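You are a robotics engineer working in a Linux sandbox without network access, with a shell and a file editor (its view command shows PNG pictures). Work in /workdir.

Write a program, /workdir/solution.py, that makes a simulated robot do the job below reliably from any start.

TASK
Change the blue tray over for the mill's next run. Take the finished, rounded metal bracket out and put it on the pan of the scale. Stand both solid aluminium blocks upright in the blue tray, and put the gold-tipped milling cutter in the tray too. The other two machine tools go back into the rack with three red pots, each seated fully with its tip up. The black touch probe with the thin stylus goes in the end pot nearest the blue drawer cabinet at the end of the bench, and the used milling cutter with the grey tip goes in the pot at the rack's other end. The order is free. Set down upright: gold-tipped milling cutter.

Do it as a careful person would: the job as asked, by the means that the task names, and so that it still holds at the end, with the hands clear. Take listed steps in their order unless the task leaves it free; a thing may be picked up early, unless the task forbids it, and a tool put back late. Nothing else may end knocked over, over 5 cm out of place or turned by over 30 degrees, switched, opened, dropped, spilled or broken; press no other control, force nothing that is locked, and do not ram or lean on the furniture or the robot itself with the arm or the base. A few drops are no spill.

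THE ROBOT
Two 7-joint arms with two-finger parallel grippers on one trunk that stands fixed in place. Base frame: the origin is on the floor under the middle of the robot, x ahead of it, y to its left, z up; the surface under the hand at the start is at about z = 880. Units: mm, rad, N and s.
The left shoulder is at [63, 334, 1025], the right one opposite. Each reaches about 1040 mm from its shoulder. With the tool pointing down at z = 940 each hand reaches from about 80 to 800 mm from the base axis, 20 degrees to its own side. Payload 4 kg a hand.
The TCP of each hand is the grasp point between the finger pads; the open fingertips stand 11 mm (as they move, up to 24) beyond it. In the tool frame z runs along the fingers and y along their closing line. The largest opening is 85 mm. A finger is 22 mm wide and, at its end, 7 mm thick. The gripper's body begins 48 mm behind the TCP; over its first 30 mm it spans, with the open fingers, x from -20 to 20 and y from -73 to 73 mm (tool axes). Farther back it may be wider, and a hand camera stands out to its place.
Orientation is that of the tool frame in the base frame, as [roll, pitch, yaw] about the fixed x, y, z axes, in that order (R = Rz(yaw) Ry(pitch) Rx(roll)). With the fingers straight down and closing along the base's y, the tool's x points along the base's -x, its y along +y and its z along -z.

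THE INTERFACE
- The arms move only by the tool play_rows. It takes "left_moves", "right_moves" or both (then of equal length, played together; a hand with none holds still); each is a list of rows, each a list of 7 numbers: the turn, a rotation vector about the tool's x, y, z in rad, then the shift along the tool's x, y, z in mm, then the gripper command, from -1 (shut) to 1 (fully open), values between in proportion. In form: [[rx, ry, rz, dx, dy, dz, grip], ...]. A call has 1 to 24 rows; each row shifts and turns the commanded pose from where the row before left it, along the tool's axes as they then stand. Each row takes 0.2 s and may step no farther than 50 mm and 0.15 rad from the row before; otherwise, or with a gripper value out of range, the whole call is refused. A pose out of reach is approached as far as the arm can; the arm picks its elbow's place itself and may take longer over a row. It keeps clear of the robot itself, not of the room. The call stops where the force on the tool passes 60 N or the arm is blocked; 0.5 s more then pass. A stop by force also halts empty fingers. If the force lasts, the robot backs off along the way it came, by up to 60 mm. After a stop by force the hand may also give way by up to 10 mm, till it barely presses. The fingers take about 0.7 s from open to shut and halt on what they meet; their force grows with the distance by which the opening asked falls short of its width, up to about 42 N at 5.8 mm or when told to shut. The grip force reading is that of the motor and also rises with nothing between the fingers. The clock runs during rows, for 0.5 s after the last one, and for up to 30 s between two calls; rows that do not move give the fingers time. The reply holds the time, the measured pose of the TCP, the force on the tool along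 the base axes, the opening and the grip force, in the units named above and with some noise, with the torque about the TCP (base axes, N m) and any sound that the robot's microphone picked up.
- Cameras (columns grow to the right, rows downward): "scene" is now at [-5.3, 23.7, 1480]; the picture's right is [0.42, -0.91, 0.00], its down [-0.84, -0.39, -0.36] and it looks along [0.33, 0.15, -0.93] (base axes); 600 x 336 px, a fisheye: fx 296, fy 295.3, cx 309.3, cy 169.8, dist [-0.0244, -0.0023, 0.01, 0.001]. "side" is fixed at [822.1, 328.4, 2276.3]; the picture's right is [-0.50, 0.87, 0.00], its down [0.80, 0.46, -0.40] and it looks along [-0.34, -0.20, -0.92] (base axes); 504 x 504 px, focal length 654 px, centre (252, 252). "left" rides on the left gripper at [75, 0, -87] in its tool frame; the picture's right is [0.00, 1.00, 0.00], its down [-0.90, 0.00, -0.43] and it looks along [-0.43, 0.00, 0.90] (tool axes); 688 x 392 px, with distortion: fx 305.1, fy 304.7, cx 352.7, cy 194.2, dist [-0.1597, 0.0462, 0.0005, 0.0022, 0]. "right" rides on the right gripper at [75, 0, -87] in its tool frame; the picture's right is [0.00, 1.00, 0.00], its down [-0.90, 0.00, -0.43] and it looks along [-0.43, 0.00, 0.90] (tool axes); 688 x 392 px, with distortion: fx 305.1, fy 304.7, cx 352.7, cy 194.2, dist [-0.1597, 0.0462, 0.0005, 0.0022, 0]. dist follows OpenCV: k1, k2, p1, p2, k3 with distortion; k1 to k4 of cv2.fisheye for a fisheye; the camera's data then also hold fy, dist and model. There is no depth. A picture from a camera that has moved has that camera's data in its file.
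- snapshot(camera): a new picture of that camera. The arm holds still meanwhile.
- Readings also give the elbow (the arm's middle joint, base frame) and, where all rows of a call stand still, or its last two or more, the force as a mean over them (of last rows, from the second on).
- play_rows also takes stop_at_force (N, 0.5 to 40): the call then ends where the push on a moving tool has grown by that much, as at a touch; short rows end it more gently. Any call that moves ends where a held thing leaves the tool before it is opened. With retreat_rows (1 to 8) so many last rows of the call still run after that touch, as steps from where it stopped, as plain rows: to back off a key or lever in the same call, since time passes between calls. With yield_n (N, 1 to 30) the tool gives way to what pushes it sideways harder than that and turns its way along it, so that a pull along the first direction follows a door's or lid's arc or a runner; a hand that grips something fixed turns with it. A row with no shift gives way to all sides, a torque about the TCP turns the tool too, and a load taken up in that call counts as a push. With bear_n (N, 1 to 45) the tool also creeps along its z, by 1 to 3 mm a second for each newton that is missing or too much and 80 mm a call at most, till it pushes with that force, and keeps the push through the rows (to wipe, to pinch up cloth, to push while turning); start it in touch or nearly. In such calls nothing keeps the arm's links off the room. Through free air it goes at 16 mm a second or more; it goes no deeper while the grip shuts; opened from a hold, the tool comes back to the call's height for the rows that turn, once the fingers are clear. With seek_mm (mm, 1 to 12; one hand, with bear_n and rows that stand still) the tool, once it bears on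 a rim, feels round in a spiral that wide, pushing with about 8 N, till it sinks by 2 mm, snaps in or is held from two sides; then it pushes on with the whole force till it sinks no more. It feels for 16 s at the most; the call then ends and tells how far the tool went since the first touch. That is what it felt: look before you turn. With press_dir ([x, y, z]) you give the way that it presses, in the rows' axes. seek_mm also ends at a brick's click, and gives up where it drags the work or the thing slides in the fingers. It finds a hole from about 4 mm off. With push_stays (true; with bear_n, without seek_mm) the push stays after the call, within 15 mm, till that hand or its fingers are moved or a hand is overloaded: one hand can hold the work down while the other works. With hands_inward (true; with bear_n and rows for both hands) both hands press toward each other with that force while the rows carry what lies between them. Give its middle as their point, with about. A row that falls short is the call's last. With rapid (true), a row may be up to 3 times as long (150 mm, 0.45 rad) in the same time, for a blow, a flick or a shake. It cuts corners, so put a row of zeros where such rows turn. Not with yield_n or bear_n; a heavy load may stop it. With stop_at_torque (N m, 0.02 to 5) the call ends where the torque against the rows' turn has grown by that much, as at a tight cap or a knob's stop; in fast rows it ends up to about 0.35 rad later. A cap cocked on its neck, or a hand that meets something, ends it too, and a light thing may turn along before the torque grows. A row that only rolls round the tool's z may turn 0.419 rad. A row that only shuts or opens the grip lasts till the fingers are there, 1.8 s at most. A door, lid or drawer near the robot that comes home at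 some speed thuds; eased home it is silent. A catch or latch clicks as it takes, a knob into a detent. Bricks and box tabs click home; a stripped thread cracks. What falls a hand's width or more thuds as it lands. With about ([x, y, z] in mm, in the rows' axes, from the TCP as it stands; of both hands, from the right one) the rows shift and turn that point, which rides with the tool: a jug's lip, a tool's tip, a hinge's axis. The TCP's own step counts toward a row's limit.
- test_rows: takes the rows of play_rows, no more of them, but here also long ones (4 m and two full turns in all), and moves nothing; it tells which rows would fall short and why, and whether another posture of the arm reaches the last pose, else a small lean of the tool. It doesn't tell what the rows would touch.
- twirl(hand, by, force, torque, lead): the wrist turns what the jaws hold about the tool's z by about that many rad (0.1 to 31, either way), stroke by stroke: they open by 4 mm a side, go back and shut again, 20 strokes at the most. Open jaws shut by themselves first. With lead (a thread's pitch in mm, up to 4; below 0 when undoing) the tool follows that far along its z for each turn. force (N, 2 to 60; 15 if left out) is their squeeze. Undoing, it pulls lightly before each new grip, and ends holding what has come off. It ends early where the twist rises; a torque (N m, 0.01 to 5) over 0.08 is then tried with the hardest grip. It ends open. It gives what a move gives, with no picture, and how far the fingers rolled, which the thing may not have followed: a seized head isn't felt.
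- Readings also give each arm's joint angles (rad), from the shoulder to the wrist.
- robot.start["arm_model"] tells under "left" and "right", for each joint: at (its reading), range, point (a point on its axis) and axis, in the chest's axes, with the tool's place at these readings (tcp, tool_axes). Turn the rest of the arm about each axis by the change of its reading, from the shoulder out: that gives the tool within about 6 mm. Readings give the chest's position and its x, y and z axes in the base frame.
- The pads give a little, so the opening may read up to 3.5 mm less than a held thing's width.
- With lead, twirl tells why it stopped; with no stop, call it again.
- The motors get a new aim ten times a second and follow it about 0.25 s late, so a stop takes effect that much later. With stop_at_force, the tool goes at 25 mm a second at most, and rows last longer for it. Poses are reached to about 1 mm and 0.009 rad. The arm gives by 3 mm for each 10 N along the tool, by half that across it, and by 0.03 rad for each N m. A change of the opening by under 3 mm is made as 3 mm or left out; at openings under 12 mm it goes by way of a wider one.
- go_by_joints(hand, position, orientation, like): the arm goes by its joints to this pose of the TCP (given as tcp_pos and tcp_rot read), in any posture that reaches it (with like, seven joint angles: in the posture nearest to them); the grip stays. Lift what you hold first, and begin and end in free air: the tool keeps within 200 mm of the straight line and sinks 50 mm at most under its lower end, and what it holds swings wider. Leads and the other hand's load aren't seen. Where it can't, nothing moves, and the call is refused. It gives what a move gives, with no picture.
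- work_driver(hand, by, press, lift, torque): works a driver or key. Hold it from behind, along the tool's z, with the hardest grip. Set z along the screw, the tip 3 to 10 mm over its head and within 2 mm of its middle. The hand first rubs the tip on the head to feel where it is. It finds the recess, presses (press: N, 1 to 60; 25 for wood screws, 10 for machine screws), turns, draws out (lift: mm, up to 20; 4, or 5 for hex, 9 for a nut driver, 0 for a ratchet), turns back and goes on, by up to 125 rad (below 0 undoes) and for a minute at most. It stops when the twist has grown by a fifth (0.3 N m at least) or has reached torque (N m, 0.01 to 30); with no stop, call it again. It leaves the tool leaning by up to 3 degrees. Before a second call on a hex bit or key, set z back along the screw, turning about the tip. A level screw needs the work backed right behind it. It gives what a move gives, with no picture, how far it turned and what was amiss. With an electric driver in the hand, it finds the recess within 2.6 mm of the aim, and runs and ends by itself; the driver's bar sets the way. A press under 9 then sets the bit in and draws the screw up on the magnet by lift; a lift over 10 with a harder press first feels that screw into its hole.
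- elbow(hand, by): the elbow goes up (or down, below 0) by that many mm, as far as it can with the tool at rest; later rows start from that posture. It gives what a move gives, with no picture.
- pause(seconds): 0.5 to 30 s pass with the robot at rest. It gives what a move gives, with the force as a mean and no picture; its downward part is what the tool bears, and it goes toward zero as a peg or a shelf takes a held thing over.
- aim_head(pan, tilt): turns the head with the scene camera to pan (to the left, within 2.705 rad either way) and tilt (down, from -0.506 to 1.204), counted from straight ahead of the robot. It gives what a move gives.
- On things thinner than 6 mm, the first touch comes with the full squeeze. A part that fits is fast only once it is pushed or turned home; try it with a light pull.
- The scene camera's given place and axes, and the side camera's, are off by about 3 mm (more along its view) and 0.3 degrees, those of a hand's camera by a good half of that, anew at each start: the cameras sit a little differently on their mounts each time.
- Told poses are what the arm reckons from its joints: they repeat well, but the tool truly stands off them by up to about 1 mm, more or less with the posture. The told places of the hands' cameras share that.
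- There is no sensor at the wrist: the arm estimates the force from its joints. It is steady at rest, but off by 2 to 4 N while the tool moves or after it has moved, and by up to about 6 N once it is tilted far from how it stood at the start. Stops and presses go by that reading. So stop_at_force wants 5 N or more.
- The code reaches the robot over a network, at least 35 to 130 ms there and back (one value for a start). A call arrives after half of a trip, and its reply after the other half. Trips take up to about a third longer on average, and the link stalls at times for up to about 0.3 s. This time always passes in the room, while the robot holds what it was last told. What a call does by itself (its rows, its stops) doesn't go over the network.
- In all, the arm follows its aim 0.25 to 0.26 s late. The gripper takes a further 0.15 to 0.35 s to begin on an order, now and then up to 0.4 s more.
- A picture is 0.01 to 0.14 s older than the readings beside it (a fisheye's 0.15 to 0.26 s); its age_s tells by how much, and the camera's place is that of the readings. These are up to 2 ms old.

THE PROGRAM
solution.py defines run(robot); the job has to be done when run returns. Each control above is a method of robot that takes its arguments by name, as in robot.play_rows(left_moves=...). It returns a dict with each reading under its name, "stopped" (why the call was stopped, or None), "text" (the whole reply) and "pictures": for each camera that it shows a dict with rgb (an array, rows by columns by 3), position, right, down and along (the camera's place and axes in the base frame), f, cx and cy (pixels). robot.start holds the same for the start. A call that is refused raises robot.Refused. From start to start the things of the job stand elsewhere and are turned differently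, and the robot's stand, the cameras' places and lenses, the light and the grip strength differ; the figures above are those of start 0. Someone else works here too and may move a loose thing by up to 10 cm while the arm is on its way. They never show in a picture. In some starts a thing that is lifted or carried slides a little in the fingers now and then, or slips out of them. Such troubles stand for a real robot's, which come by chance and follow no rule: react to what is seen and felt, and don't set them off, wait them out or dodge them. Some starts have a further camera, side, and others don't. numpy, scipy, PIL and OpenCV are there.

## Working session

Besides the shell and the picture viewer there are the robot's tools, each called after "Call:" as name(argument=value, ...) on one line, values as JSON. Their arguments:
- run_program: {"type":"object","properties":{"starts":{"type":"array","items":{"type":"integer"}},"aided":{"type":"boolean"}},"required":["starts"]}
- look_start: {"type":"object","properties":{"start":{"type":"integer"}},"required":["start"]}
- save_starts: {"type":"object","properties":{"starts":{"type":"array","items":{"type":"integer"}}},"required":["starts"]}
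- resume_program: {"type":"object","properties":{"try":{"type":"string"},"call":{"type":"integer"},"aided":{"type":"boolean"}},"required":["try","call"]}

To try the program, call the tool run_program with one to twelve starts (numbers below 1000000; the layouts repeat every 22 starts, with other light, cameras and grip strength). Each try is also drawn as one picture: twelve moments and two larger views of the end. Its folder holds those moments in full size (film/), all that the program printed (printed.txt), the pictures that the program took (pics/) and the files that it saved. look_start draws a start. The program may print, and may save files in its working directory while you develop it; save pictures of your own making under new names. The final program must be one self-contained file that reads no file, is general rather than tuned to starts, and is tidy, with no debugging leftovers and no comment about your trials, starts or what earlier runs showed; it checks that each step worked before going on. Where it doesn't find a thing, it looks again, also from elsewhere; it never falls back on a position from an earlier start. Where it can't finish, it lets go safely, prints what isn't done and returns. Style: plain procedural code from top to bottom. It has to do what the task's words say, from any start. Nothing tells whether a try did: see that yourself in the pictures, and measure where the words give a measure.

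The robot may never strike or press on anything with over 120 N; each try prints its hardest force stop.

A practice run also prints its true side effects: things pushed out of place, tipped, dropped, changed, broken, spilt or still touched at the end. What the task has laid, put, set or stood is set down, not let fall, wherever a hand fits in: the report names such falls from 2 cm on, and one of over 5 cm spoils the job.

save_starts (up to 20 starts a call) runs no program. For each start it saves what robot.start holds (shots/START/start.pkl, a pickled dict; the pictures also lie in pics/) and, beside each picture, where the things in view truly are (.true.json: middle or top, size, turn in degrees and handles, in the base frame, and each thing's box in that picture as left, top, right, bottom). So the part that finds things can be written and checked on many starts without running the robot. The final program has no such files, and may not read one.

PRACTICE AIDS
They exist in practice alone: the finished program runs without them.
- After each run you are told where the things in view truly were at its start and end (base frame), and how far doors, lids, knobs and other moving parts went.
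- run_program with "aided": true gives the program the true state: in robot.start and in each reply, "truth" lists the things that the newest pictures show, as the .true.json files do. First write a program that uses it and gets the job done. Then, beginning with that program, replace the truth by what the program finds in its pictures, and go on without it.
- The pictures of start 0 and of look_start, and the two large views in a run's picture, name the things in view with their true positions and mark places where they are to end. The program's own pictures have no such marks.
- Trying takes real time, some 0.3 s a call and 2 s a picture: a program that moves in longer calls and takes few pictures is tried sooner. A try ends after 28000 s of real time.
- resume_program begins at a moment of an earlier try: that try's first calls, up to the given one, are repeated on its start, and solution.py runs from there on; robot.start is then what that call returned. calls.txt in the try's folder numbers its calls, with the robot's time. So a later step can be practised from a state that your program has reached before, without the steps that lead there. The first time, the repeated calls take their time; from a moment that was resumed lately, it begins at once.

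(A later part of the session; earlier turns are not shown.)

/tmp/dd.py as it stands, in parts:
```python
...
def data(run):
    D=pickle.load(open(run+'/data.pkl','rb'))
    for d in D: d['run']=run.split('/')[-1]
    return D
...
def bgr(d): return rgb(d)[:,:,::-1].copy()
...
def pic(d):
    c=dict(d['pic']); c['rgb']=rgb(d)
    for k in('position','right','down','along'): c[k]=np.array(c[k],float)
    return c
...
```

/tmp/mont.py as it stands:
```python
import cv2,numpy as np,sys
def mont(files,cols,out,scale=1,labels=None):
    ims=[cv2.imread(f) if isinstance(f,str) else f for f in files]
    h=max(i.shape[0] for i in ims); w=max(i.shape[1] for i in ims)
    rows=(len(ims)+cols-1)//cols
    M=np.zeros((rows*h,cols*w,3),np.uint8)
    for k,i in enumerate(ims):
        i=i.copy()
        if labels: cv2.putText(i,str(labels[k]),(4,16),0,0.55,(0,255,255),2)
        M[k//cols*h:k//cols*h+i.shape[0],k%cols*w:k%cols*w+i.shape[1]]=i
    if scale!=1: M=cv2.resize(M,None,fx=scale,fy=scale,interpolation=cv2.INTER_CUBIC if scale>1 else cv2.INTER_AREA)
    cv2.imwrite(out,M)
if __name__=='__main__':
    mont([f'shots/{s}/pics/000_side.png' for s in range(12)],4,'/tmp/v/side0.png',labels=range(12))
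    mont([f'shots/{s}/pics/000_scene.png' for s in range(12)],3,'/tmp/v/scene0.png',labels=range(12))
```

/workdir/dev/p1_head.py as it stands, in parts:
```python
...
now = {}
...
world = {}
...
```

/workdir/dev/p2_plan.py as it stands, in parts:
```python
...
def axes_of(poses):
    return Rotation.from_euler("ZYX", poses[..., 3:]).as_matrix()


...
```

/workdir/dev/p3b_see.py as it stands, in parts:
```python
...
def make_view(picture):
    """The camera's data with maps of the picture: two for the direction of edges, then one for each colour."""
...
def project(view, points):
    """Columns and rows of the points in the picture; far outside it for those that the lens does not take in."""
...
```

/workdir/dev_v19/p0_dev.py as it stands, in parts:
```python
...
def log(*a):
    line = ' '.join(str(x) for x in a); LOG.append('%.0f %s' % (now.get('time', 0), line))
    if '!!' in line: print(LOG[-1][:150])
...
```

Call:
run_program(starts=[400,401,402,403,404,405,406,407], aided=true)

```text
start 400: the program ran to its end; ended at 1809 s after 680 calls; force stops 0; side effects: new cutter was dropped, not set down; picture: runs/020_start400/film.png
truly, at the start (base frame, mm): milled bracket middle [660.0, -150.0, 932.0], turned 90.0 degrees; parts scale pan top [670.0, 380.0, 985.0], turned 90.0 degrees; aluminium block middle [418.0, 216.0, 930.0], turned 137.0 degrees; parts tray top [660.0, -150.0, 884.0], turned 92.0 degrees; aluminium block middle [567.0, 76.0, 930.0], turned -19.0 degrees; used milling cutter middle [826.0, -80.0, 951.0], turned 43.0 degrees; right tool rack pot top [390.0, -30.0, 892.0], turned 90.0 degrees; touch probe middle [716.0, 137.0, 958.0], turned 82.0 degrees; left tool rack pot top [390.0, -270.0, 892.0],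 turned 90.0 degrees; gold-tipped milling cutter middle [390.0, -150.0, 964.0], turned 90.0 degrees; oil brush middle [430.0, -500.0, 979.0], turned 90.0 degrees; brush pot middle [430.0, -500.0, 935.0], turned 90.0 degrees; measuring jug middle [450.0, -700.0, 952.0], turned 110.0 degrees; lid middle [460.0, -910.0, 1063.0], turned 90.0 degrees; oil dish middle [600.0, -480.0, 898.0], turned 90.0 degrees; coolant concentrate bottle middle [460.0, -910.0, 974.0], turned 90.0 degrees
truly, at the end (base frame, mm): milled bracket middle [702.0, 326.0, 1033.0], turned 60.0 degrees; parts scale pan top [670.0, 380.0, 985.0], turned 90.0 degrees; aluminium block middle [681.0, -245.0, 934.0], turned -178.0 degrees; parts tray top [674.0, -146.0, 884.0], turned 92.0 degrees; aluminium block middle [671.0, -47.0, 934.0], turned 3.0 degrees; used milling cutter middle [389.0, -30.0, 964.0], turned 69.0 degrees; right tool rack pot top [390.0, -30.0, 892.0], turned 90.0 degrees; touch probe middle [390.0, -269.0, 971.0], turned -69.0 degrees; left tool rack pot top [390.0, -270.0, 892.0], turned 90.0 degrees; gold-tipped milling cutter middle [639.0, -149.0, 955.0], turned 91.0 degrees; oil brush middle [430.0, -500.0, 979.0], turned 90.0 degrees
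truly, parts that move: height gauge slider slides from 0 (shut) to 160 (open) mm: 2.3 at the start, 2.3 to 2.3 on the way, 2.3 at the end; parts scale tare button slides from 0 (shut) to 2 (open) mm: -0 at the start, -0 to -0 on the way, -0 at the end
556    !! stop hoist stopped in row 10 (right hand): the held thing left the tool; the commanded pose is now the measured one
879    !! stop move stopped in row 7 (left hand): the held thing left the tool; the commanded pose is now the measured one
879    !! lost first block [418.17 216.08 954.8   -0.75  -0.    -0.  ]
1190    !! stop move stopped in row 7 (left hand): the held thing left the tool; the commanded pose is now the measured one
1190    !! lost used [721.21 144.48 953.9    1.34   0.     0.  ]
1192    !! stop move stopped in row 4 (left hand): the held thing left the tool; the commanded pose is now the measured one
1192    !! lost used [720.78  67.51 959.9    1.12   0.     0.  ]
1462    !! tray moved
The tray is changed over.
sim 1809 s, real 2510 s, 111 pictures usr prl prr prr prl brr brl fil fil fir usr usl usl sel ser gor prl

start 401: the program ran to its end; ended at 2410 s after 787 calls; force stops 0; side effects: new cutter was dropped, not set down; picture: runs/020_start401/film.png
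truly, at the start (base frame, mm): milled bracket middle [572.0, -100.0, 932.0], turned 90.0 degrees; parts scale pan top [582.0, 430.0, 985.0], turned 90.0 degrees; aluminium block middle [239.0, 239.0, 930.0], turned 119.0 degrees; parts tray top [572.0, -100.0, 884.0], turned 92.0 degrees; aluminium block middle [372.0, 53.0, 930.0], turned -76.0 degrees; used milling cutter middle [737.0, 4.0, 951.0], turned -99.0 degrees; right tool rack pot top [240.0, 20.0, 892.0], turned 90.0 degrees; touch probe middle [637.0, 146.0, 958.0], turned -170.0 degrees; left tool rack pot top [240.0, -220.0, 892.0], turned 90.0 degrees; gold-tipped milling cutter middle [240.0, -100.0, 964.0], turned 90.0 degrees; oil brush middle [280.0, -450.0, 979.0], turned 90.0 degrees; brush pot middle [280.0, -450.0, 935.0], turned 90.0 degrees; oil dish middle [450.0, -430.0, 898.0], turned 90.0 degrees; measuring jug middle [300.0, -650.0, 952.0], turned 110.0 degrees; parts tray middle [572.0, -100.0, 910.0], turned 92.0 degrees; parts scale middle [602.0, 430.0, 1090.0], turned 90.0 degrees
truly, at the end (base frame, mm): milled bracket middle [591.0, 427.0, 1033.0], turned -92.0 degrees; parts scale pan top [582.0, 430.0, 985.0], turned 90.0 degrees; aluminium block middle [571.0, -4.0, 934.0], turned 2.0 degrees; aluminium block middle [574.0, -195.0, 934.0], turned 2.0 degrees; used milling cutter middle [415.0, -8.0, 925.0], turned 77.0 degrees; right tool rack pot top [240.0, 20.0, 892.0], turned 90.0 degrees; touch probe middle [240.0, -219.0, 971.0], turned 172.0 degrees; left tool rack pot top [240.0, -220.0, 892.0], turned 90.0 degrees; gold-tipped milling cutter middle [509.0, -98.0, 955.0], turned 97.0 degrees; measuring jug middle [300.0, -650.0, 952.0], turned 110.0 degrees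; oil brush middle [280.0, -450.0, 979.0], turned 90.0 degrees; lid middle [310.0, -860.0, 1063.0], turned 90.0 degrees; brush pot middle [280.0, -450.0, 935.0], turned 90.0 degrees; coolant concentrate bottle middle [310.0, -860.0, 974.0], turned 90.0 degrees
truly, parts that move: parts scale tare button slides from 0 (shut) to 2 (open) mm: -0 at the start, -0 to -0 on the way, -0 at the end
788    !! stop move stopped in row 6 (right hand): the held thing left the tool; the commanded pose is now the measured one
788    !! lost probe [636.71 146.37 945.99  -0.    -0.     0.  ]
791    !! lost probe [396.35 185.41 953.09   0.73   0.01  -0.04]
Not done: used
sim 2410 s, real 3034 s, 149 pictures brl fir fir sel usl usl usl usr prr prr prr gol usl usr usr usr usl usr usl usr usl usl usr usr usr usr usr usr usl usr

start 402: the program ran to its end; ended at 1043 s after 381 calls; force stops 0; side effects: new cutter tipped; new cutter was dropped, not set down; picture: runs/020_start402/film.png
truly, at the start (base frame, mm): milled bracket middle [470.0, -113.0, 932.0], turned 90.0 degrees; parts scale pan top [480.0, 417.0, 985.0], turned 90.0 degrees; aluminium block middle [279.0, 76.0, 930.0], turned 90.0 degrees; parts tray top [470.0, -113.0, 884.0], turned 92.0 degrees; aluminium block middle [468.0, 117.0, 930.0], turned 0.0 degrees; used milling cutter middle [642.0, -17.0, 951.0], turned -171.0 degrees; right tool rack pot top [240.0, -80.0, 892.0], turned 90.0 degrees; touch probe middle [616.0, 122.0, 958.0], turned -11.0 degrees; left tool rack pot top [240.0, -320.0, 892.0], turned 90.0 degrees; gold-tipped milling cutter middle [240.0, -200.0, 964.0], turned 90.0 degrees; parts scale middle [500.0, 417.0, 1090.0], turned 90.0 degrees; parts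 tray middle [470.0, -113.0, 910.0], turned 92.0 degrees; parts scale tare button middle [643.0, 477.0, 944.0], slid to -0.0 (shut 0.0, open 2.0)
truly, at the end (base frame, mm): milled bracket middle [478.0, 413.0, 1033.0], turned 91.0 degrees; parts scale pan top [480.0, 417.0, 985.0], turned 90.0 degrees; aluminium block middle [473.0, -209.0, 934.0], turned 2.0 degrees; parts tray top [471.0, -113.0, 884.0], turned 92.0 degrees; aluminium block middle [470.0, -15.0, 934.0], turned 2.0 degrees; used milling cutter middle [239.0, -81.0, 964.0], turned -122.0 degrees; right tool rack pot top [240.0, -80.0, 892.0], turned 90.0 degrees; touch probe middle [239.0, -319.0, 971.0], turned -137.0 degrees; left tool rack pot top [240.0, -320.0, 892.0], turned 90.0 degrees; gold-tipped milling cutter middle [502.0, -147.0, 910.0], turned 48.0 degrees; oil brush middle [280.0, -550.0, 979.0], turned 90.0 degrees; brush pot middle [280.0, -550.0, 935.0], turned 90.0 degrees; measuring jug middle [300.0, -750.0, 952.0], turned 110.0 degrees; lid middle [310.0, -960.0, 1063.0], turned 90.0 degrees
truly, parts that move: parts scale tare button slides from 0 (shut) to 2 (open) mm: -0 at the start, -0 to -0 on the way, -0 at the end; height gauge slider slides from 0 (shut) to 160 (open) mm: 2.3 at the start, 2.3 to 2.3 on the way, 2.3 at the end
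Not done: gold
sim 1043 s, real 1629 s, 65 pictures brl fir sel usl usr usr usl prr gor usl

start 403: the program ran to its end; ended at 2090 s after 675 calls; force stops 0; side effects: new cutter tipped; new cutter was dropped, not set down; picture: runs/020_start403/film.png
truly, at the start (base frame, mm): milled bracket middle [520.0, 26.0, 932.0], turned 90.0 degrees; parts scale pan top [530.0, 556.0, 985.0], turned 90.0 degrees; aluminium block middle [319.0, 251.0, 930.0], turned 136.0 degrees; parts tray top [520.0, 26.0, 884.0], turned 92.0 degrees; aluminium block middle [503.0, 271.0, 930.0], turned -97.0 degrees; used milling cutter middle [740.0, 33.0, 951.0], turned 71.0 degrees; right tool rack pot top [290.0, 70.0, 892.0], turned 90.0 degrees; touch probe middle [608.0, 324.0, 958.0], turned 89.0 degrees; left tool rack pot top [290.0, -170.0, 892.0], turned 90.0 degrees; gold-tipped milling cutter middle [290.0, -50.0, 964.0], turned 90.0 degrees; parts tray middle [520.0, 26.0, 910.0], turned 92.0 degrees; parts scale middle [550.0, 556.0, 1090.0], turned 90.0 degrees; oil brush middle [330.0, -400.0, 979.0], turned 90.0 degrees; brush pot middle [330.0, -400.0, 935.0], turned 90.0 degrees
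truly, at the end (base frame, mm): milled bracket middle [531.0, 557.0, 1033.0], turned 60.0 degrees; parts scale pan top [530.0, 556.0, 985.0], turned 90.0 degrees; aluminium block middle [526.0, -73.0, 934.0], turned -178.0 degrees; aluminium block middle [519.0, 126.0, 934.0], turned -178.0 degrees; used milling cutter middle [398.0, -35.0, 906.0], turned 163.0 degrees; right tool rack pot top [290.0, 70.0, 892.0], turned 90.0 degrees; touch probe middle [290.0, -170.0, 971.0], turned -54.0 degrees; left tool rack pot top [290.0, -170.0, 892.0], turned 90.0 degrees; gold-tipped milling cutter middle [547.0, 21.0, 910.0], turned 134.0 degrees; lid middle [360.0, -810.0, 1063.0], turned 90.0 degrees; measuring jug middle [350.0, -600.0, 952.0], turned 110.0 degrees; oil brush middle [330.0, -400.0, 979.0], turned 90.0 degrees; brush pot middle [330.0, -400.0, 935.0], turned 90.0 degrees; coolant concentrate bottle middle [360.0, -810.0, 974.0], turned 90.0 degrees
truly, parts that move: spray bottle trigger turns from 0 (shut) to 20 (open) degrees: -0 at the start, -0 to -0 on the way, -0 at the end; height gauge slider slides from 0 (shut) to 160 (open) mm: 2.3 at the start, 2.3 to 2.3 on the way, 2.3 at the end; parts scale tare button slides from 0 (shut) to 2 (open) mm: -0 at the start, -0 to -0 on the way, -0 at the end
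1874    !! missing ['used']
1886    !! missing ['used']
Not done: used, gold
sim 2090 s, real 2949 s, 114 pictures brl fil sel usl usl usl usl prl prl prl gor gol gor prr usl usl usl usr prl

start 404: the program ran to its end; ended at 2022 s after 690 calls; force stops 0; side effects: new cutter tipped; cutter is still touched; new cutter was dropped, not set down; picture: runs/020_start404/film.png
truly, at the start (base frame, mm): milled bracket middle [470.0, -141.0, 932.0], turned 90.0 degrees; parts scale pan top [480.0, 389.0, 985.0], turned 90.0 degrees; aluminium block middle [245.0, 97.0, 930.0], turned -131.0 degrees; parts tray top [470.0, -141.0, 884.0], turned 92.0 degrees; aluminium block middle [365.0, 145.0, 930.0], turned 90.0 degrees; used milling cutter middle [718.0, -130.0, 951.0], turned -179.0 degrees; right tool rack pot top [240.0, -80.0, 892.0], turned 90.0 degrees; touch probe middle [534.0, 86.0, 958.0], turned 178.0 degrees; left tool rack pot top [240.0, -320.0, 892.0], turned 90.0 degrees; gold-tipped milling cutter middle [240.0, -200.0, 964.0], turned 90.0 degrees; parts tray middle [470.0, -141.0, 910.0], turned 92.0 degrees; parts scale middle [500.0, 389.0, 1090.0], turned 90.0 degrees; oil brush middle [280.0, -550.0, 979.0], turned 90.0 degrees; oil dish middle [450.0, -530.0, 898.0], turned 90.0 degrees; brush pot middle [280.0, -550.0, 935.0], turned 90.0 degrees
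truly, at the end (base frame, mm): milled bracket middle [484.0, 387.0, 1033.0], turned 90.0 degrees; parts scale pan top [480.0, 389.0, 985.0], turned 90.0 degrees; aluminium block middle [478.0, -239.0, 934.0], turned -178.0 degrees; aluminium block middle [463.0, -39.0, 934.0], turned -176.0 degrees; used milling cutter middle [-33.0, 100.0, 770.0], turned -18.0 degrees; right tool rack pot top [240.0, -80.0, 892.0], turned 90.0 degrees; touch probe middle [347.0, -167.0, 905.0], turned -158.0 degrees; left tool rack pot top [240.0, -320.0, 892.0], turned 90.0 degrees; gold-tipped milling cutter middle [491.0, -134.0, 915.0], turned 97.0 degrees; oil brush middle [280.0, -550.0, 979.0], turned 90.0 degrees; brush pot middle [280.0, -550.0, 935.0], turned 90.0 degrees; measuring jug middle [300.0, -750.0, 952.0], turned 110.0 degrees; lid middle [310.0, -960.0, 1063.0], turned 90.0 degrees
truly, parts that move: height gauge slider slides from 0 (shut) to 160 (open) mm: 2.3 at the start, 2.3 to 2.3 on the way, 2.3 at the end; parts scale tare button slides from 0 (shut) to 2 (open) mm: -0 at the start, -0 to -0 on the way, -0 at the end
Not done: used, probe, gold
sim 2022 s, real 2903 s, 107 pictures brl ser fil usr usr usr usl prr gor gor gor gol usr usl gor gol gor gor gol gor gol gor gol gor gor gol gor gol gor gol

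start 405: the program ran to its end; ended at 1494 s after 531 calls; force stops 0; side effects: none; picture: runs/020_start405/film.png
truly, at the start (base frame, mm): milled bracket middle [513.0, -200.0, 932.0], turned 90.0 degrees; parts scale pan top [523.0, 330.0, 985.0], turned 90.0 degrees; aluminium block middle [244.0, 156.0, 930.0], turned 43.0 degrees; parts tray top [513.0, -200.0, 884.0], turned 92.0 degrees; aluminium block middle [440.0, 94.0, 930.0], turned 168.0 degrees; used milling cutter middle [670.0, -74.0, 951.0], turned 3.0 degrees; right tool rack pot top [240.0, -80.0, 892.0], turned 90.0 degrees; touch probe middle [599.0, 100.0, 958.0], turned -119.0 degrees; left tool rack pot top [240.0, -320.0, 892.0], turned 90.0 degrees; gold-tipped milling cutter middle [240.0, -200.0, 964.0], turned 90.0 degrees; parts tray middle [513.0, -200.0, 910.0], turned 92.0 degrees; parts scale middle [543.0, 330.0, 1090.0], turned 90.0 degrees; oil brush middle [280.0, -550.0, 979.0], turned 90.0 degrees; brush pot middle [280.0, -550.0, 935.0], turned 90.0 degrees; oil dish middle [450.0, -530.0, 898.0], turned 90.0 degrees
truly, at the end (base frame, mm): milled bracket middle [525.0, 327.0, 1033.0], turned -90.0 degrees; parts scale pan top [523.0, 330.0, 985.0], turned 90.0 degrees; aluminium block middle [517.0, -305.0, 934.0], turned 2.0 degrees; parts tray top [513.0, -200.0, 884.0], turned 92.0 degrees; aluminium block middle [512.0, -102.0, 934.0], turned -178.0 degrees; used milling cutter middle [239.0, -80.0, 964.0], turned -34.0 degrees; right tool rack pot top [240.0, -80.0, 892.0], turned 90.0 degrees; touch probe middle [386.0, -196.0, 912.0], turned -9.0 degrees; left tool rack pot top [240.0, -320.0, 892.0], turned 90.0 degrees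; gold-tipped milling cutter middle [532.0, -199.0, 955.0], turned 32.0 degrees; oil brush middle [280.0, -550.0, 979.0], turned 90.0 degrees; brush pot middle [280.0, -550.0, 935.0], turned 90.0 degrees; measuring jug middle [300.0, -750.0, 952.0], turned 110.0 degrees; lid middle [310.0, -960.0, 1063.0], turned 90.0 degrees
truly, parts that move: height gauge slider slides from 0 (shut) to 160 (open) mm: 2.3 at the start, 2.3 to 2.3 on the way, 2.3 at the end; parts scale tare button slides from 0 (shut) to 2 (open) mm: -0 at the start, -0 to -0 on the way, -0 at the end
386    !! stop hoist stopped in row 9 (right hand): the held thing left the tool; the commanded pose is now the measured one
437    !! stop hoist stopped in row 12 (left hand): the held thing left the tool; the commanded pose is now the measured one
1118    !! stop move stopped in row 6 (right hand): the held thing left the tool; the commanded pose is now the measured one
1118    !! lost used [403.15  30.66 933.9   -0.01  -0.     0.  ]
1385    !! missing ['probe']
1398    !! missing ['probe']
1421    !! missing ['probe']
1434    !! missing ['probe']
1453    !! missing ['probe']
1471    !! missing ['probe']
Not done: probe
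sim 1494 s, real 2140 s, 93 pictures brl ser usl usr usl usr prr prr prl prr fil fir gor usl usr usl prl prr

start 406: the program ran to its end; ended at 2937 s after 1077 calls; force stops 0; side effects: new cutter tipped; new cutter was dropped, not set down; picture: runs/020_start406/film.png
truly, at the start (base frame, mm): milled bracket middle [544.0, -150.0, 932.0], turned 90.0 degrees; parts scale pan top [554.0, 380.0, 985.0], turned 90.0 degrees; aluminium block middle [329.0, 115.0, 930.0], turned 90.0 degrees; parts tray top [545.0, -150.0, 884.0], turned 92.0 degrees; aluminium block middle [563.0, 116.0, 930.0], turned -83.0 degrees; used milling cutter middle [855.0, -1.0, 951.0], turned -45.0 degrees; right tool rack pot top [390.0, -30.0, 892.0], turned 90.0 degrees; touch probe middle [691.0, 139.0, 958.0], turned -21.0 degrees; left tool rack pot top [390.0, -270.0, 892.0], turned 90.0 degrees; gold-tipped milling cutter middle [390.0, -150.0, 964.0], turned 90.0 degrees; oil brush middle [430.0, -500.0, 979.0], turned 90.0 degrees; brush pot middle [430.0, -500.0, 935.0], turned 90.0 degrees; measuring jug middle [450.0, -700.0, 952.0], turned 110.0 degrees; parts scale middle [574.0, 380.0, 1090.0], turned 90.0 degrees; lid middle [460.0, -910.0, 1063.0], turned 90.0 degrees; oil dish middle [600.0, -480.0, 898.0], turned 90.0 degrees
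truly, at the end (base frame, mm): milled bracket middle [554.0, 375.0, 1033.0], turned -89.0 degrees; parts scale pan top [553.0, 381.0, 985.0], turned 90.0 degrees; aluminium block middle [553.0, -242.0, 934.0], turned 2.0 degrees; aluminium block middle [542.0, -49.0, 934.0], turned -1.0 degrees; used milling cutter middle [391.0, -29.0, 964.0], turned -110.0 degrees; right tool rack pot top [390.0, -30.0, 892.0], turned 90.0 degrees; touch probe middle [855.0, -72.0, 906.0], turned -94.0 degrees; left tool rack pot top [390.0, -270.0, 892.0], turned 90.0 degrees; gold-tipped milling cutter middle [471.0, -105.0, 945.0], turned 83.0 degrees; oil brush middle [430.0, -500.0, 979.0], turned 90.0 degrees
truly, parts that move: parts scale tare button slides from 0 (shut) to 2 (open) mm: -0 at the start, -0 to -0 on the way, -0 at the end; height gauge slider slides from 0 (shut) to 160 (open) mm: 2.3 at the start, 2.3 to 2.3 on the way, 2.3 at the end
898    !! stop move stopped in row 11 (right hand): the held thing left the tool; the commanded pose is now the measured one
898    !! lost used [528.03 137.49 905.28   1.05  -0.    -0.01]
Not done: probe, gold
sim 2937 s, real 3330 s, 140 pictures brl ser fil usr usr usr usr prl gor gor gor gor usr usr gor gor gor gor gor gor gor gor gor gor gor gor gol gol gol gor

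start 407: the program ran to its end; ended at 1429 s after 489 calls; force stops 0; side effects: new cutter tipped; probe is still touched; new cutter was dropped, not set down; probe was dropped, not set down; picture: runs/020_start407/film.png
truly, at the start (base frame, mm): milled bracket middle [470.0, -118.0, 932.0], turned 90.0 degrees; parts scale pan top [480.0, 412.0, 985.0], turned 90.0 degrees; aluminium block middle [234.0, 305.0, 930.0], turned 99.0 degrees; parts tray top [470.0, -118.0, 884.0], turned 92.0 degrees; aluminium block middle [449.0, 167.0, 930.0], turned 81.0 degrees; used milling cutter middle [740.0, -66.0, 951.0], turned 77.0 degrees; right tool rack pot top [240.0, -30.0, 892.0], turned 90.0 degrees; touch probe middle [682.0, 155.0, 958.0], turned 69.0 degrees; left tool rack pot top [240.0, -270.0, 892.0], turned 90.0 degrees; gold-tipped milling cutter middle [240.0, -150.0, 964.0], turned 90.0 degrees; parts tray middle [470.0, -118.0, 910.0], turned 92.0 degrees; parts scale middle [500.0, 412.0, 1090.0], turned 90.0 degrees; parts scale tare button middle [644.0, 472.0, 944.0], slid to -0.0 (shut 0.0, open 2.0); oil brush middle [280.0, -500.0, 979.0], turned 90.0 degrees; brush pot middle [280.0, -500.0, 935.0], turned 90.0 degrees
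truly, at the end (base frame, mm): milled bracket middle [483.0, 409.0, 1033.0], turned 90.0 degrees; parts scale pan top [480.0, 412.0, 985.0], turned 90.0 degrees; aluminium block middle [484.0, -217.0, 934.0], turned 2.0 degrees; aluminium block middle [469.0, -21.0, 934.0], turned 2.0 degrees; used milling cutter middle [240.0, -31.0, 964.0], turned -96.0 degrees; right tool rack pot top [240.0, -30.0, 892.0], turned 90.0 degrees; touch probe middle [50.0, -236.0, 765.0], turned 70.0 degrees; left tool rack pot top [240.0, -270.0, 892.0], turned 90.0 degrees; gold-tipped milling cutter middle [468.0, -108.0, 915.0], turned 91.0 degrees; oil brush middle [280.0, -500.0, 979.0], turned 90.0 degrees; measuring jug middle [300.0, -700.0, 952.0], turned 110.0 degrees; brush pot middle [280.0, -500.0, 935.0], turned 90.0 degrees; lid middle [310.0, -910.0, 1063.0], turned 90.0 degrees
truly, parts that move: parts scale tare button slides from 0 (shut) to 2 (open) mm: -0 at the start, -0 to -0 on the way, -0 at the end; height gauge slider slides from 0 (shut) to 160 (open) mm: 2.3 at the start, 2.3 to 2.3 on the way, 2.3 at the end
Not done: probe, gold
sim 1429 s, real 2236 s, 88 pictures brl fir sel usr usl usr usr prl gor usl prr prr prr usr prr prl
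```

```bash
cd /workdir; cat > /tmp/dr.sh <<'EOF'
for r in /workdir/runs/$1; do echo "--- $(basename $r)"; grep ' dropped \| == \(used\|probe\|gold\).*None\| swing \| hoist \| fallen ' $r/log.txt | grep -v '!! stop' | sed 's/  */ /g; s/\[ /[/g; s/ lean//; s/ None merit//; s/score //; s/share //; s/stopped in row.*/STOP/' | awk '$2=="fallen"{if($4>0.3) print $1,$2,$3,$4,$5,$(NF-3),$(NF-2),$(NF-1),$NF; next} $2=="hoist"{print $1,$2,$(NF-2),$(NF-1),$NF; next} $2=="swing"{print $1,$2,$3,$4,$10,$11,$(NF-3),$(NF-2),$(NF-1),$NF; next} $2=="=="{printf "%s ", $1"="substr($3,1,1) substr($4,1,1); next} {print}' | cut -c1-160; done
EOF
sh /tmp/dr.sh '020_*'
```

```text
--- 020_start400
146 dropped used [737.31 -34.89 960. ] ([726.0, -97.0, 910.0], 106)
230 fallen used 0.53 0.99 [1. -1. -0.] -0.02
230 fallen used 0.36 1.00 [-38. 30. 60.] -1.52
317 dropped probe [660.96 -36.13 970.39] ([658.0, -45.0, 962.0], 0)
432 dropped probe [466.79 -249.18 970.39] ([537.0, -200.0, 936.0], 61)
492 fallen probe 0.49 0.97 [-1. -1. 1.] -0.03
492 fallen probe 0.33 0.96 [-69. 48. 93.] -1.31
528=pr 556 hoist 29.6 1.6 STOP
575=pl 610 hoist w 42.4 27.0
610 swing probe 0.35 0.4 -0.44] [5. 6. 3.] -0.03
1045=ur 1074 hoist w 41.2 23.2
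1074 swing used 0.24 0.03 0.3 [0. -10. 6.] -0.03
1603 dropped gold [637.4 -152.59 960. ] ([639.0, -149.0, 955.0], 0)
--- 020_start401
374 dropped used [291.16 90.97 1004. ] ([386.0, 147.0, 906.0], 106)
433 fallen used 0.52 1.00 [0. -1. -0.] -0.01
433 fallen used 0.39 1.00 [-32. 21. 45.] -1.85
462=ul 491 hoist w 41.2 35.1
491 swing used 0.45 0.21 0. [2. -1. -0.] -0.07
555 dropped used [317.94 38.37 946. ] ([290.0, 30.0, 971.0], 17)
618 fallen used 0.54 0.98 [-1. 2. -0.] -0.02
618 fallen used 0.47 1.00 [7. -9. 25.] -1.69
650=ur 680 hoist w 41.2 34.2
680 swing used 0.35 -0.43 -0. [17. 2. -8.] 0.15
879 dropped probe [315.27 -0.46 946. ] ([315.0, -42.0, 958.0], 0)
1030 dropped gold [477.56 -100.4 960. ] ([509.0, -98.0, 955.0], 0)
--- 020_start402
313 dropped used [319.64 -83.56 960. ] ([350.0, -84.0, 948.0], 38)
375 fallen used 0.46 1.00 [-1. 1. 2.] 0.00
375 fallen used 0.59 1.00 [0. 1. 3.] -0.03
412=ur 440 hoist w 42.4 38.2
440 swing used 0.54 0.45 -0. [-0. -0. 1.] 0.01
510 dropped used [311.87 77.99 946. ] ([343.0, 39.0, 945.0], 44)
569 fallen used 0.50 1.00 [-1. -0. 1.] 0.02
569 fallen used 0.46 1.00 [-4. 1. 6.] -0.15
604=ul 631 hoist w 42.4 38.8
631 swing used 0.47 0.35 -0.12] [-0. -0. 1.] 0.00
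727 dropped probe [238.24 -320.29 946. ] ([239.0, -319.0, 971.0], 0)
804 dropped gold [377.73 -114.84 960. ] ([502.0, -147.0, 910.0], 106)
866 fallen gold 0.33 1.00 [1. 1. 0.] -0.04
904 fallen gold 0.33 1.00 [0. 1. -0.] -0.02
--- 020_start403
341 dropped used [531.02 32.94 960. ] ([501.0, 22.0, 956.0], 5)
392 dropped used [342.12 59.18 960. ] ([395.0, -28.0, 911.0], 91)
453 fallen used 0.33 1.00 [-4. 4. -24.] 0.11
453 fallen used 0.46 1.00 [-29. 46. 39.] -1.57
499 fallen used 0.37 1.00 [2. 48. 71.] -1.28
542 fallen used 0.32 1.00 [-109. 104. 55.] -1.24
542 fallen used 0.43 1.00 [-39. 54. 76.] -1.26
588 fallen used 0.31 0.92 [172. -28. 87.] -1.32
657=ul 715 fallen used 0.52 1.00 [-104. 93. 47.] -1.23
715 fallen used 0.50 1.00 [-33. 43. 63.] -1.57
760 fallen used 0.33 0.89 [13. 1. 1.] -0.05
760 fallen used 0.46 1.00 [-23. 43. 54.] -1.57
844 dropped probe [382.72 -77.08 960. ] ([446.0, -221.0, 906.0], 103)
901 fallen probe 0.44 1.00 [-2. 2. -1.] -0.01
937=pl 967 hoist w 41.2 28.7
967 swing probe 0.36 0.05 -0. [6. -6. 2.] -0.12
1034 dropped probe [359.79 -182.93 946. ] ([316.0, -186.0, 1004.0], 13)
1096 fallen probe 0.42 0.93 [-1. 2. 1.] -0.04
1133 fallen probe 0.35 1.00 [-218. 7. 67.] -1.41
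1133 fallen probe 0.37 1.00 [-221. -5. 100.] -1.65
1172 fallen probe 0.42 1.00 [-250. 4. 69.] -1.47
1172 fallen probe 0.44 1.00 [-245. -0. 92.] -1.80
1276 dropped gold [346.5 -29.5 960. ] ([385.0, -153.0, 906.0], 106)
1331 fallen gold 0.54 1.00 [-2. 1. -0.] -0.03
1331 fallen gold 0.41 1.00 [-1. -15. 26.] -1.47
1362=gl 1390 hoist w 41.2 30.0
1390 swing gold 0.41 0.25 0.01] [3. -2. 0.] -0.03
1469 dropped gold [407.73 4.95 960. ] ([547.0, 21.0, 910.0], 106)
1528 fallen gold 0.47 1.00 [1. 1. 0.] -0.04
1554=pr 1581 hoist w 41.6 30.8
1581 swing probe 0.34 0.59 0.16] [4. 3. 6.] 0.01
1660=ul 1709 fallen used 0.44 1.00 [-223. 228. 48.] -1.61
1741 fallen used 0.42 1.00 [-219. 200. 67.] -1.32
1768=ul 1818 fallen used 0.46 1.00 [-229. 170. 30.] -1.62
1850 fallen used 0.45 1.00 [-224. 188. 22.] -1.85
1986 fallen used 0.49 0.82 [-2. 0. -0.] -0.02
1986 fallen used 0.46 1.00 [-29. 37. 33.] -1.85
--- 020_start404
333 dropped used [267.51 -104.27 960. ] ([220.0, -55.0, 974.0], 34)
398=ur 427 hoist w 43.2 31.1
427 swing used 0.53 0.53 -0. [1. -1. -0.] -0.01
497 dropped used [303.02 40.33 946. ] ([7.0, 95.0, 773.0], 87)
593 fallen used 0.33 1.00 [289. 729. 214.] -1.29
626 fallen used 0.51 0.99 [276. -179. 188.] -1.33
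626 fallen used 0.37 1.00 [289. -169. 206.] -1.41
743 dropped probe [295.99 -279.9 966. ] ([332.0, -178.0, 913.0], 97)
803 fallen probe 0.33 1.00 [-75. -79. 78.] -1.31
921 fallen probe 0.41 1.00 [-112. -151. 63.] -1.48
921 fallen probe 0.46 1.00 [-107. -154. 91.] -1.80
1041 dropped gold [380.67 -159.48 966.02] ([493.0, -134.0, 914.0], 94)
1093 fallen gold 0.34 1.00 [-3. -1. 2.] -0.04
1156 fallen gold 0.34 1.00 [-4. -2. 0.] 0.01
1225=gr 1262=gr 1296=gl 1425=gr 1459=gl 1500=gr 1534=gr 1568=gl 1607=gr 1642=gl 1684=gr 1716=gl 1760=gr 1793=gr 1826=gl 1868=gr 1902=gl 1945=gr 1979=gl 
--- 020_start405
265 dropped used [344.68 -114.69 960. ] ([323.0, -220.0, 906.0], 106)
327 fallen used 0.54 1.00 [-1. 1. -0.] -0.02
327 fallen used 0.42 1.00 [-4. 42. 45.] -1.85
359=ur 386 hoist 0.0 13.8 STOP
405=ul 437 hoist 19.9 2.3 STOP
485 fallen used 0.31 1.00 [1. 8. 8.] 0.30
485 fallen used 0.65 1.00 [1. 1. 0.] 0.00
556 dropped used [233.14 -82.74 946. ] ([269.0, -82.0, 975.0], 30)
638 dropped probe [286.81 -270.7 960. ] ([255.0, -296.0, 1004.0], 15)
991 dropped gold [513.77 -197.27 960. ] ([532.0, -200.0, 955.0], 1)
1013=ul 1047 hoist w 42.5 35.8
1047 swing used 0.41 0.3 -0. [6. -0. -6.] -0.14
1314 fallen probe 0.32 0.97 [-153. -117. 39.] -1.22
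1314 fallen probe 0.33 1.00 [-133. -120. 112.] -1.31
1354 fallen probe 0.34 1.00 [-150. -117. 57.] -1.25
1354 fallen probe 0.35 1.00 [-144. -121. 86.] -1.57
--- 020_start406
435 dropped used [442.44 22.97 960. ] ([413.0, -5.0, 997.0], 8)
532 fallen used 0.40 1.00 [4. 4. 2.] -0.05
532 fallen used 0.44 1.00 [-8. -13. 34.] -1.14
615 fallen used 0.35 0.49 [-27. -147. 2.] -0.08
615 fallen used 0.42 1.00 [-35. -43. 73.] -1.34
692=ur 721 hoist w 41.3 33.4
721 swing used 0.42 -0.23 0. [9. 10. -11.] -0.05
832 fallen used 0.47 1.00 [3. 3. -0.] -0.01
832 fallen used 0.43 1.00 [-18. -30. 45.] -1.85
861=ur 890 hoist w 41.3 35.8
890 swing used 0.45 0.25 -0. [3. 0. -1.] -0.03
992 dropped used [390.96 10.5 946. ] ([390.0, -37.0, 992.0], 21)
1114 dropped probe [666.37 -73.81 1004. ] ([855.0, -72.0, 906.0], 103)
1205 fallen probe 0.37 1.00 [2. 2. -0.] -0.02
1281 fallen probe 0.45 1.00 [2. 1. -0.] -0.02
1350 dropped gold [499.69 -149.42 1048.38] ([469.0, -112.0, 947.0], 46)
1430 fallen gold 0.46 1.00 [3. -0. 4.] -0.04
1430 fallen gold 0.51 0.98 [0. 2. -3.] -0.30
1456=gr 1511=gr 1581=gr 1647=ur 1677 hoist w 43.5 34.2
1677 swing used 0.51 0.5 0.05] [1. -0. -1.] -0.02
1842=gr 1914=gr 1977=gr 2047=gr 2116=gr 2184=gr 2252=gr 2322=gr 2394=gr 2463=gr 2532=gr 2602=gr 2673=gl 2714=gl 2792=gl 2867=gr 
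--- 020_start407
331 dropped used [351. 82.99 946. ] ([220.0, 84.0, 906.0], 106)
392 fallen used 0.50 1.00 [1. 0. -0.] -0.01
392 fallen used 0.44 1.00 [39. -18. 40.] -1.74
423=ul 452 hoist w 41.1 39.9
452 swing used 0.42 0.25 -0.01] [-1. 1. 0.] -0.05
516 dropped used [231.17 16.58 946. ] ([241.0, -36.0, 992.0], 25)
645 dropped probe [290.62 -221.06 1004. ] ([338.0, -102.0, 906.0], 103)
704 fallen probe 0.54 0.91 [1. 4. 0.] -0.03
704 fallen probe 0.36 0.98 [-67. 29. 117.] -1.61
776 dropped gold [333.23 -133.1 965.89] ([430.0, -110.0, 929.0], 123)
834 fallen gold 0.38 1.00 [1. 5. -12.] -0.01
912 fallen gold 0.32 1.00 [2. 3. 23.] -0.49
957 fallen gold 0.37 1.00 [1. 4. 1.] -0.01
1034=ul 1064 hoist w 42.5 40.3
1064 swing used 0.39 0.37 0. [-1. -0. -2.] -0.01
1096=pr 1135=pr 1161 hoist w 41.1 39.4
1161 swing probe 0.31 0.06 -0.29] [1. 13. 5.] -0.01
1230 dropped probe [245.37 -229.25 946. ] ([117.0, -240.0, 893.0], 126)
```

```bash
cd /workdir; grep -h 'pic .* find_dropped' runs/020_start40[2-7]/log.txt | wc -l; for s in 402 403 404 405; do echo $s $(grep 'pic .* find_dropped' runs/020_start$s/log.txt | awk '{printf "%s:%s ", $1,$3}'); done; cat > /tmp/l4.py <<'EOF'
import sys; sys.path.insert(0,'/tmp')
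from dd import *
import re
ims=[]
for a in sys.argv[1:]:
    r,t=a.split('@'); run=sorted(glob.glob(f'/workdir/runs/*_start{r}'))[-1]; L=open(run+'/log.txt').read().split('\n')
    k=next(j for j,l in enumerate(L) if l.startswith(t+' ') and ' pic ' in l); d=data(run)[int(L[k].split()[2])]
    world.clear(); world.update(d['world']); now.update(d['now']); view=make_view(pic(d))
    im=cv2.resize(bgr(d),None,fx=1.5,fy=1.5,interpolation=cv2.INTER_CUBIC)
    for l,c in zip(L[k+1:k+3],((0,255,0),(255,0,255))):
        if 'score' in l:
            p=np.array(re.findall(r'-?\d+\.?\d*',l.split('[')[1]),float); u,v=project(view,p[:3]+np.outer([0,43,95,142],axes_of(p)[:,2]))
            for j,(x,y) in enumerate(zip(u,v)): cv2.circle(im,(int(x*1.5),int(y*1.5)),4 if j==0 else 2,c,-1)
    im=im[40:500,220:840]; cv2.putText(im,a+' '+d['tag'],(5,20),0,.6,(0,255,255),2); ims.append(im)
if len(ims)%2: ims.append(ims[0]*0)
cv2.imwrite('/tmp/v/a.png',np.vstack([np.hstack(ims[i:i+2]) for i in range(0,len(ims),2)]))
EOF
python3 /tmp/l4.py 402@866 403@453 403@715 404@626 404@803 405@1314
```

```text
56
402 375:26 569:38 866:56 904:57 947:58
403 453:32 499:33 542:34 588:35 715:42 760:43 901:50 1096:62 1133:63 1172:64 1217:65 1331:71 1528:82 1709:94 1741:95 1818:99 1850:100 1986:107
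404 560:39 593:40 626:41 672:42 803:49 850:50 889:51 921:52 966:53 1093:59 1124:60 1156:61 1196:62
405 327:21 485:29 1314:85 1354:86
```

```bash
cd /workdir; ls; ls dev; wc -l dev/*.py; cat dev/build.sh; ls runs | tail -20
```

```text
__pycache__
dev
dev_v14
dev_v19
pics
runs
shots
solution.py
start0
aid1.py
base0.py
build.sh
cam.py
ex1.py
ex2.py
ex3.py
kin.py
layouts.py
p0_dev.py
p1_head.py
p2_plan.py
p2b_choose.py
p3_truth.py
p3a_looks.py
p3b_see.py
p3c_find.py
p4_move.py
p5_job.py
p8_drop.py
p9_dev.py
   67 dev/aid1.py
   26 dev/base0.py
   37 dev/cam.py
   18 dev/ex1.py
   25 dev/ex2.py
   16 dev/ex3.py
   21 dev/kin.py
   20 dev/layouts.py
   41 dev/p0_dev.py
  118 dev/p1_head.py
  403 dev/p2_plan.py
  125 dev/p2b_choose.py
   47 dev/p3_truth.py
  108 dev/p3a_looks.py
  237 dev/p3b_see.py
  197 dev/p3c_find.py
   74 dev/p4_move.py
  230 dev/p5_job.py
   29 dev/p8_drop.py
    9 dev/p9_dev.py
 1848 total
cd /workdir/dev; cat p1_head.py p0_dev.py p2_plan.py p2b_choose.py p3a_looks.py p3b_see.py p4_move.py p3c_find.py p5_job.py p9_dev.py > ../solution.py; python3 -m py_compile ../solution.py
019_start300
019_start301
019_start302
019_start303
019_start304
019_start305
019_start306
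019_start307
019_start308
019_start309
019_start310
019_start311
020_start400
020_start401
020_start402
020_start403
020_start404
020_start405
020_start406
020_start407
```

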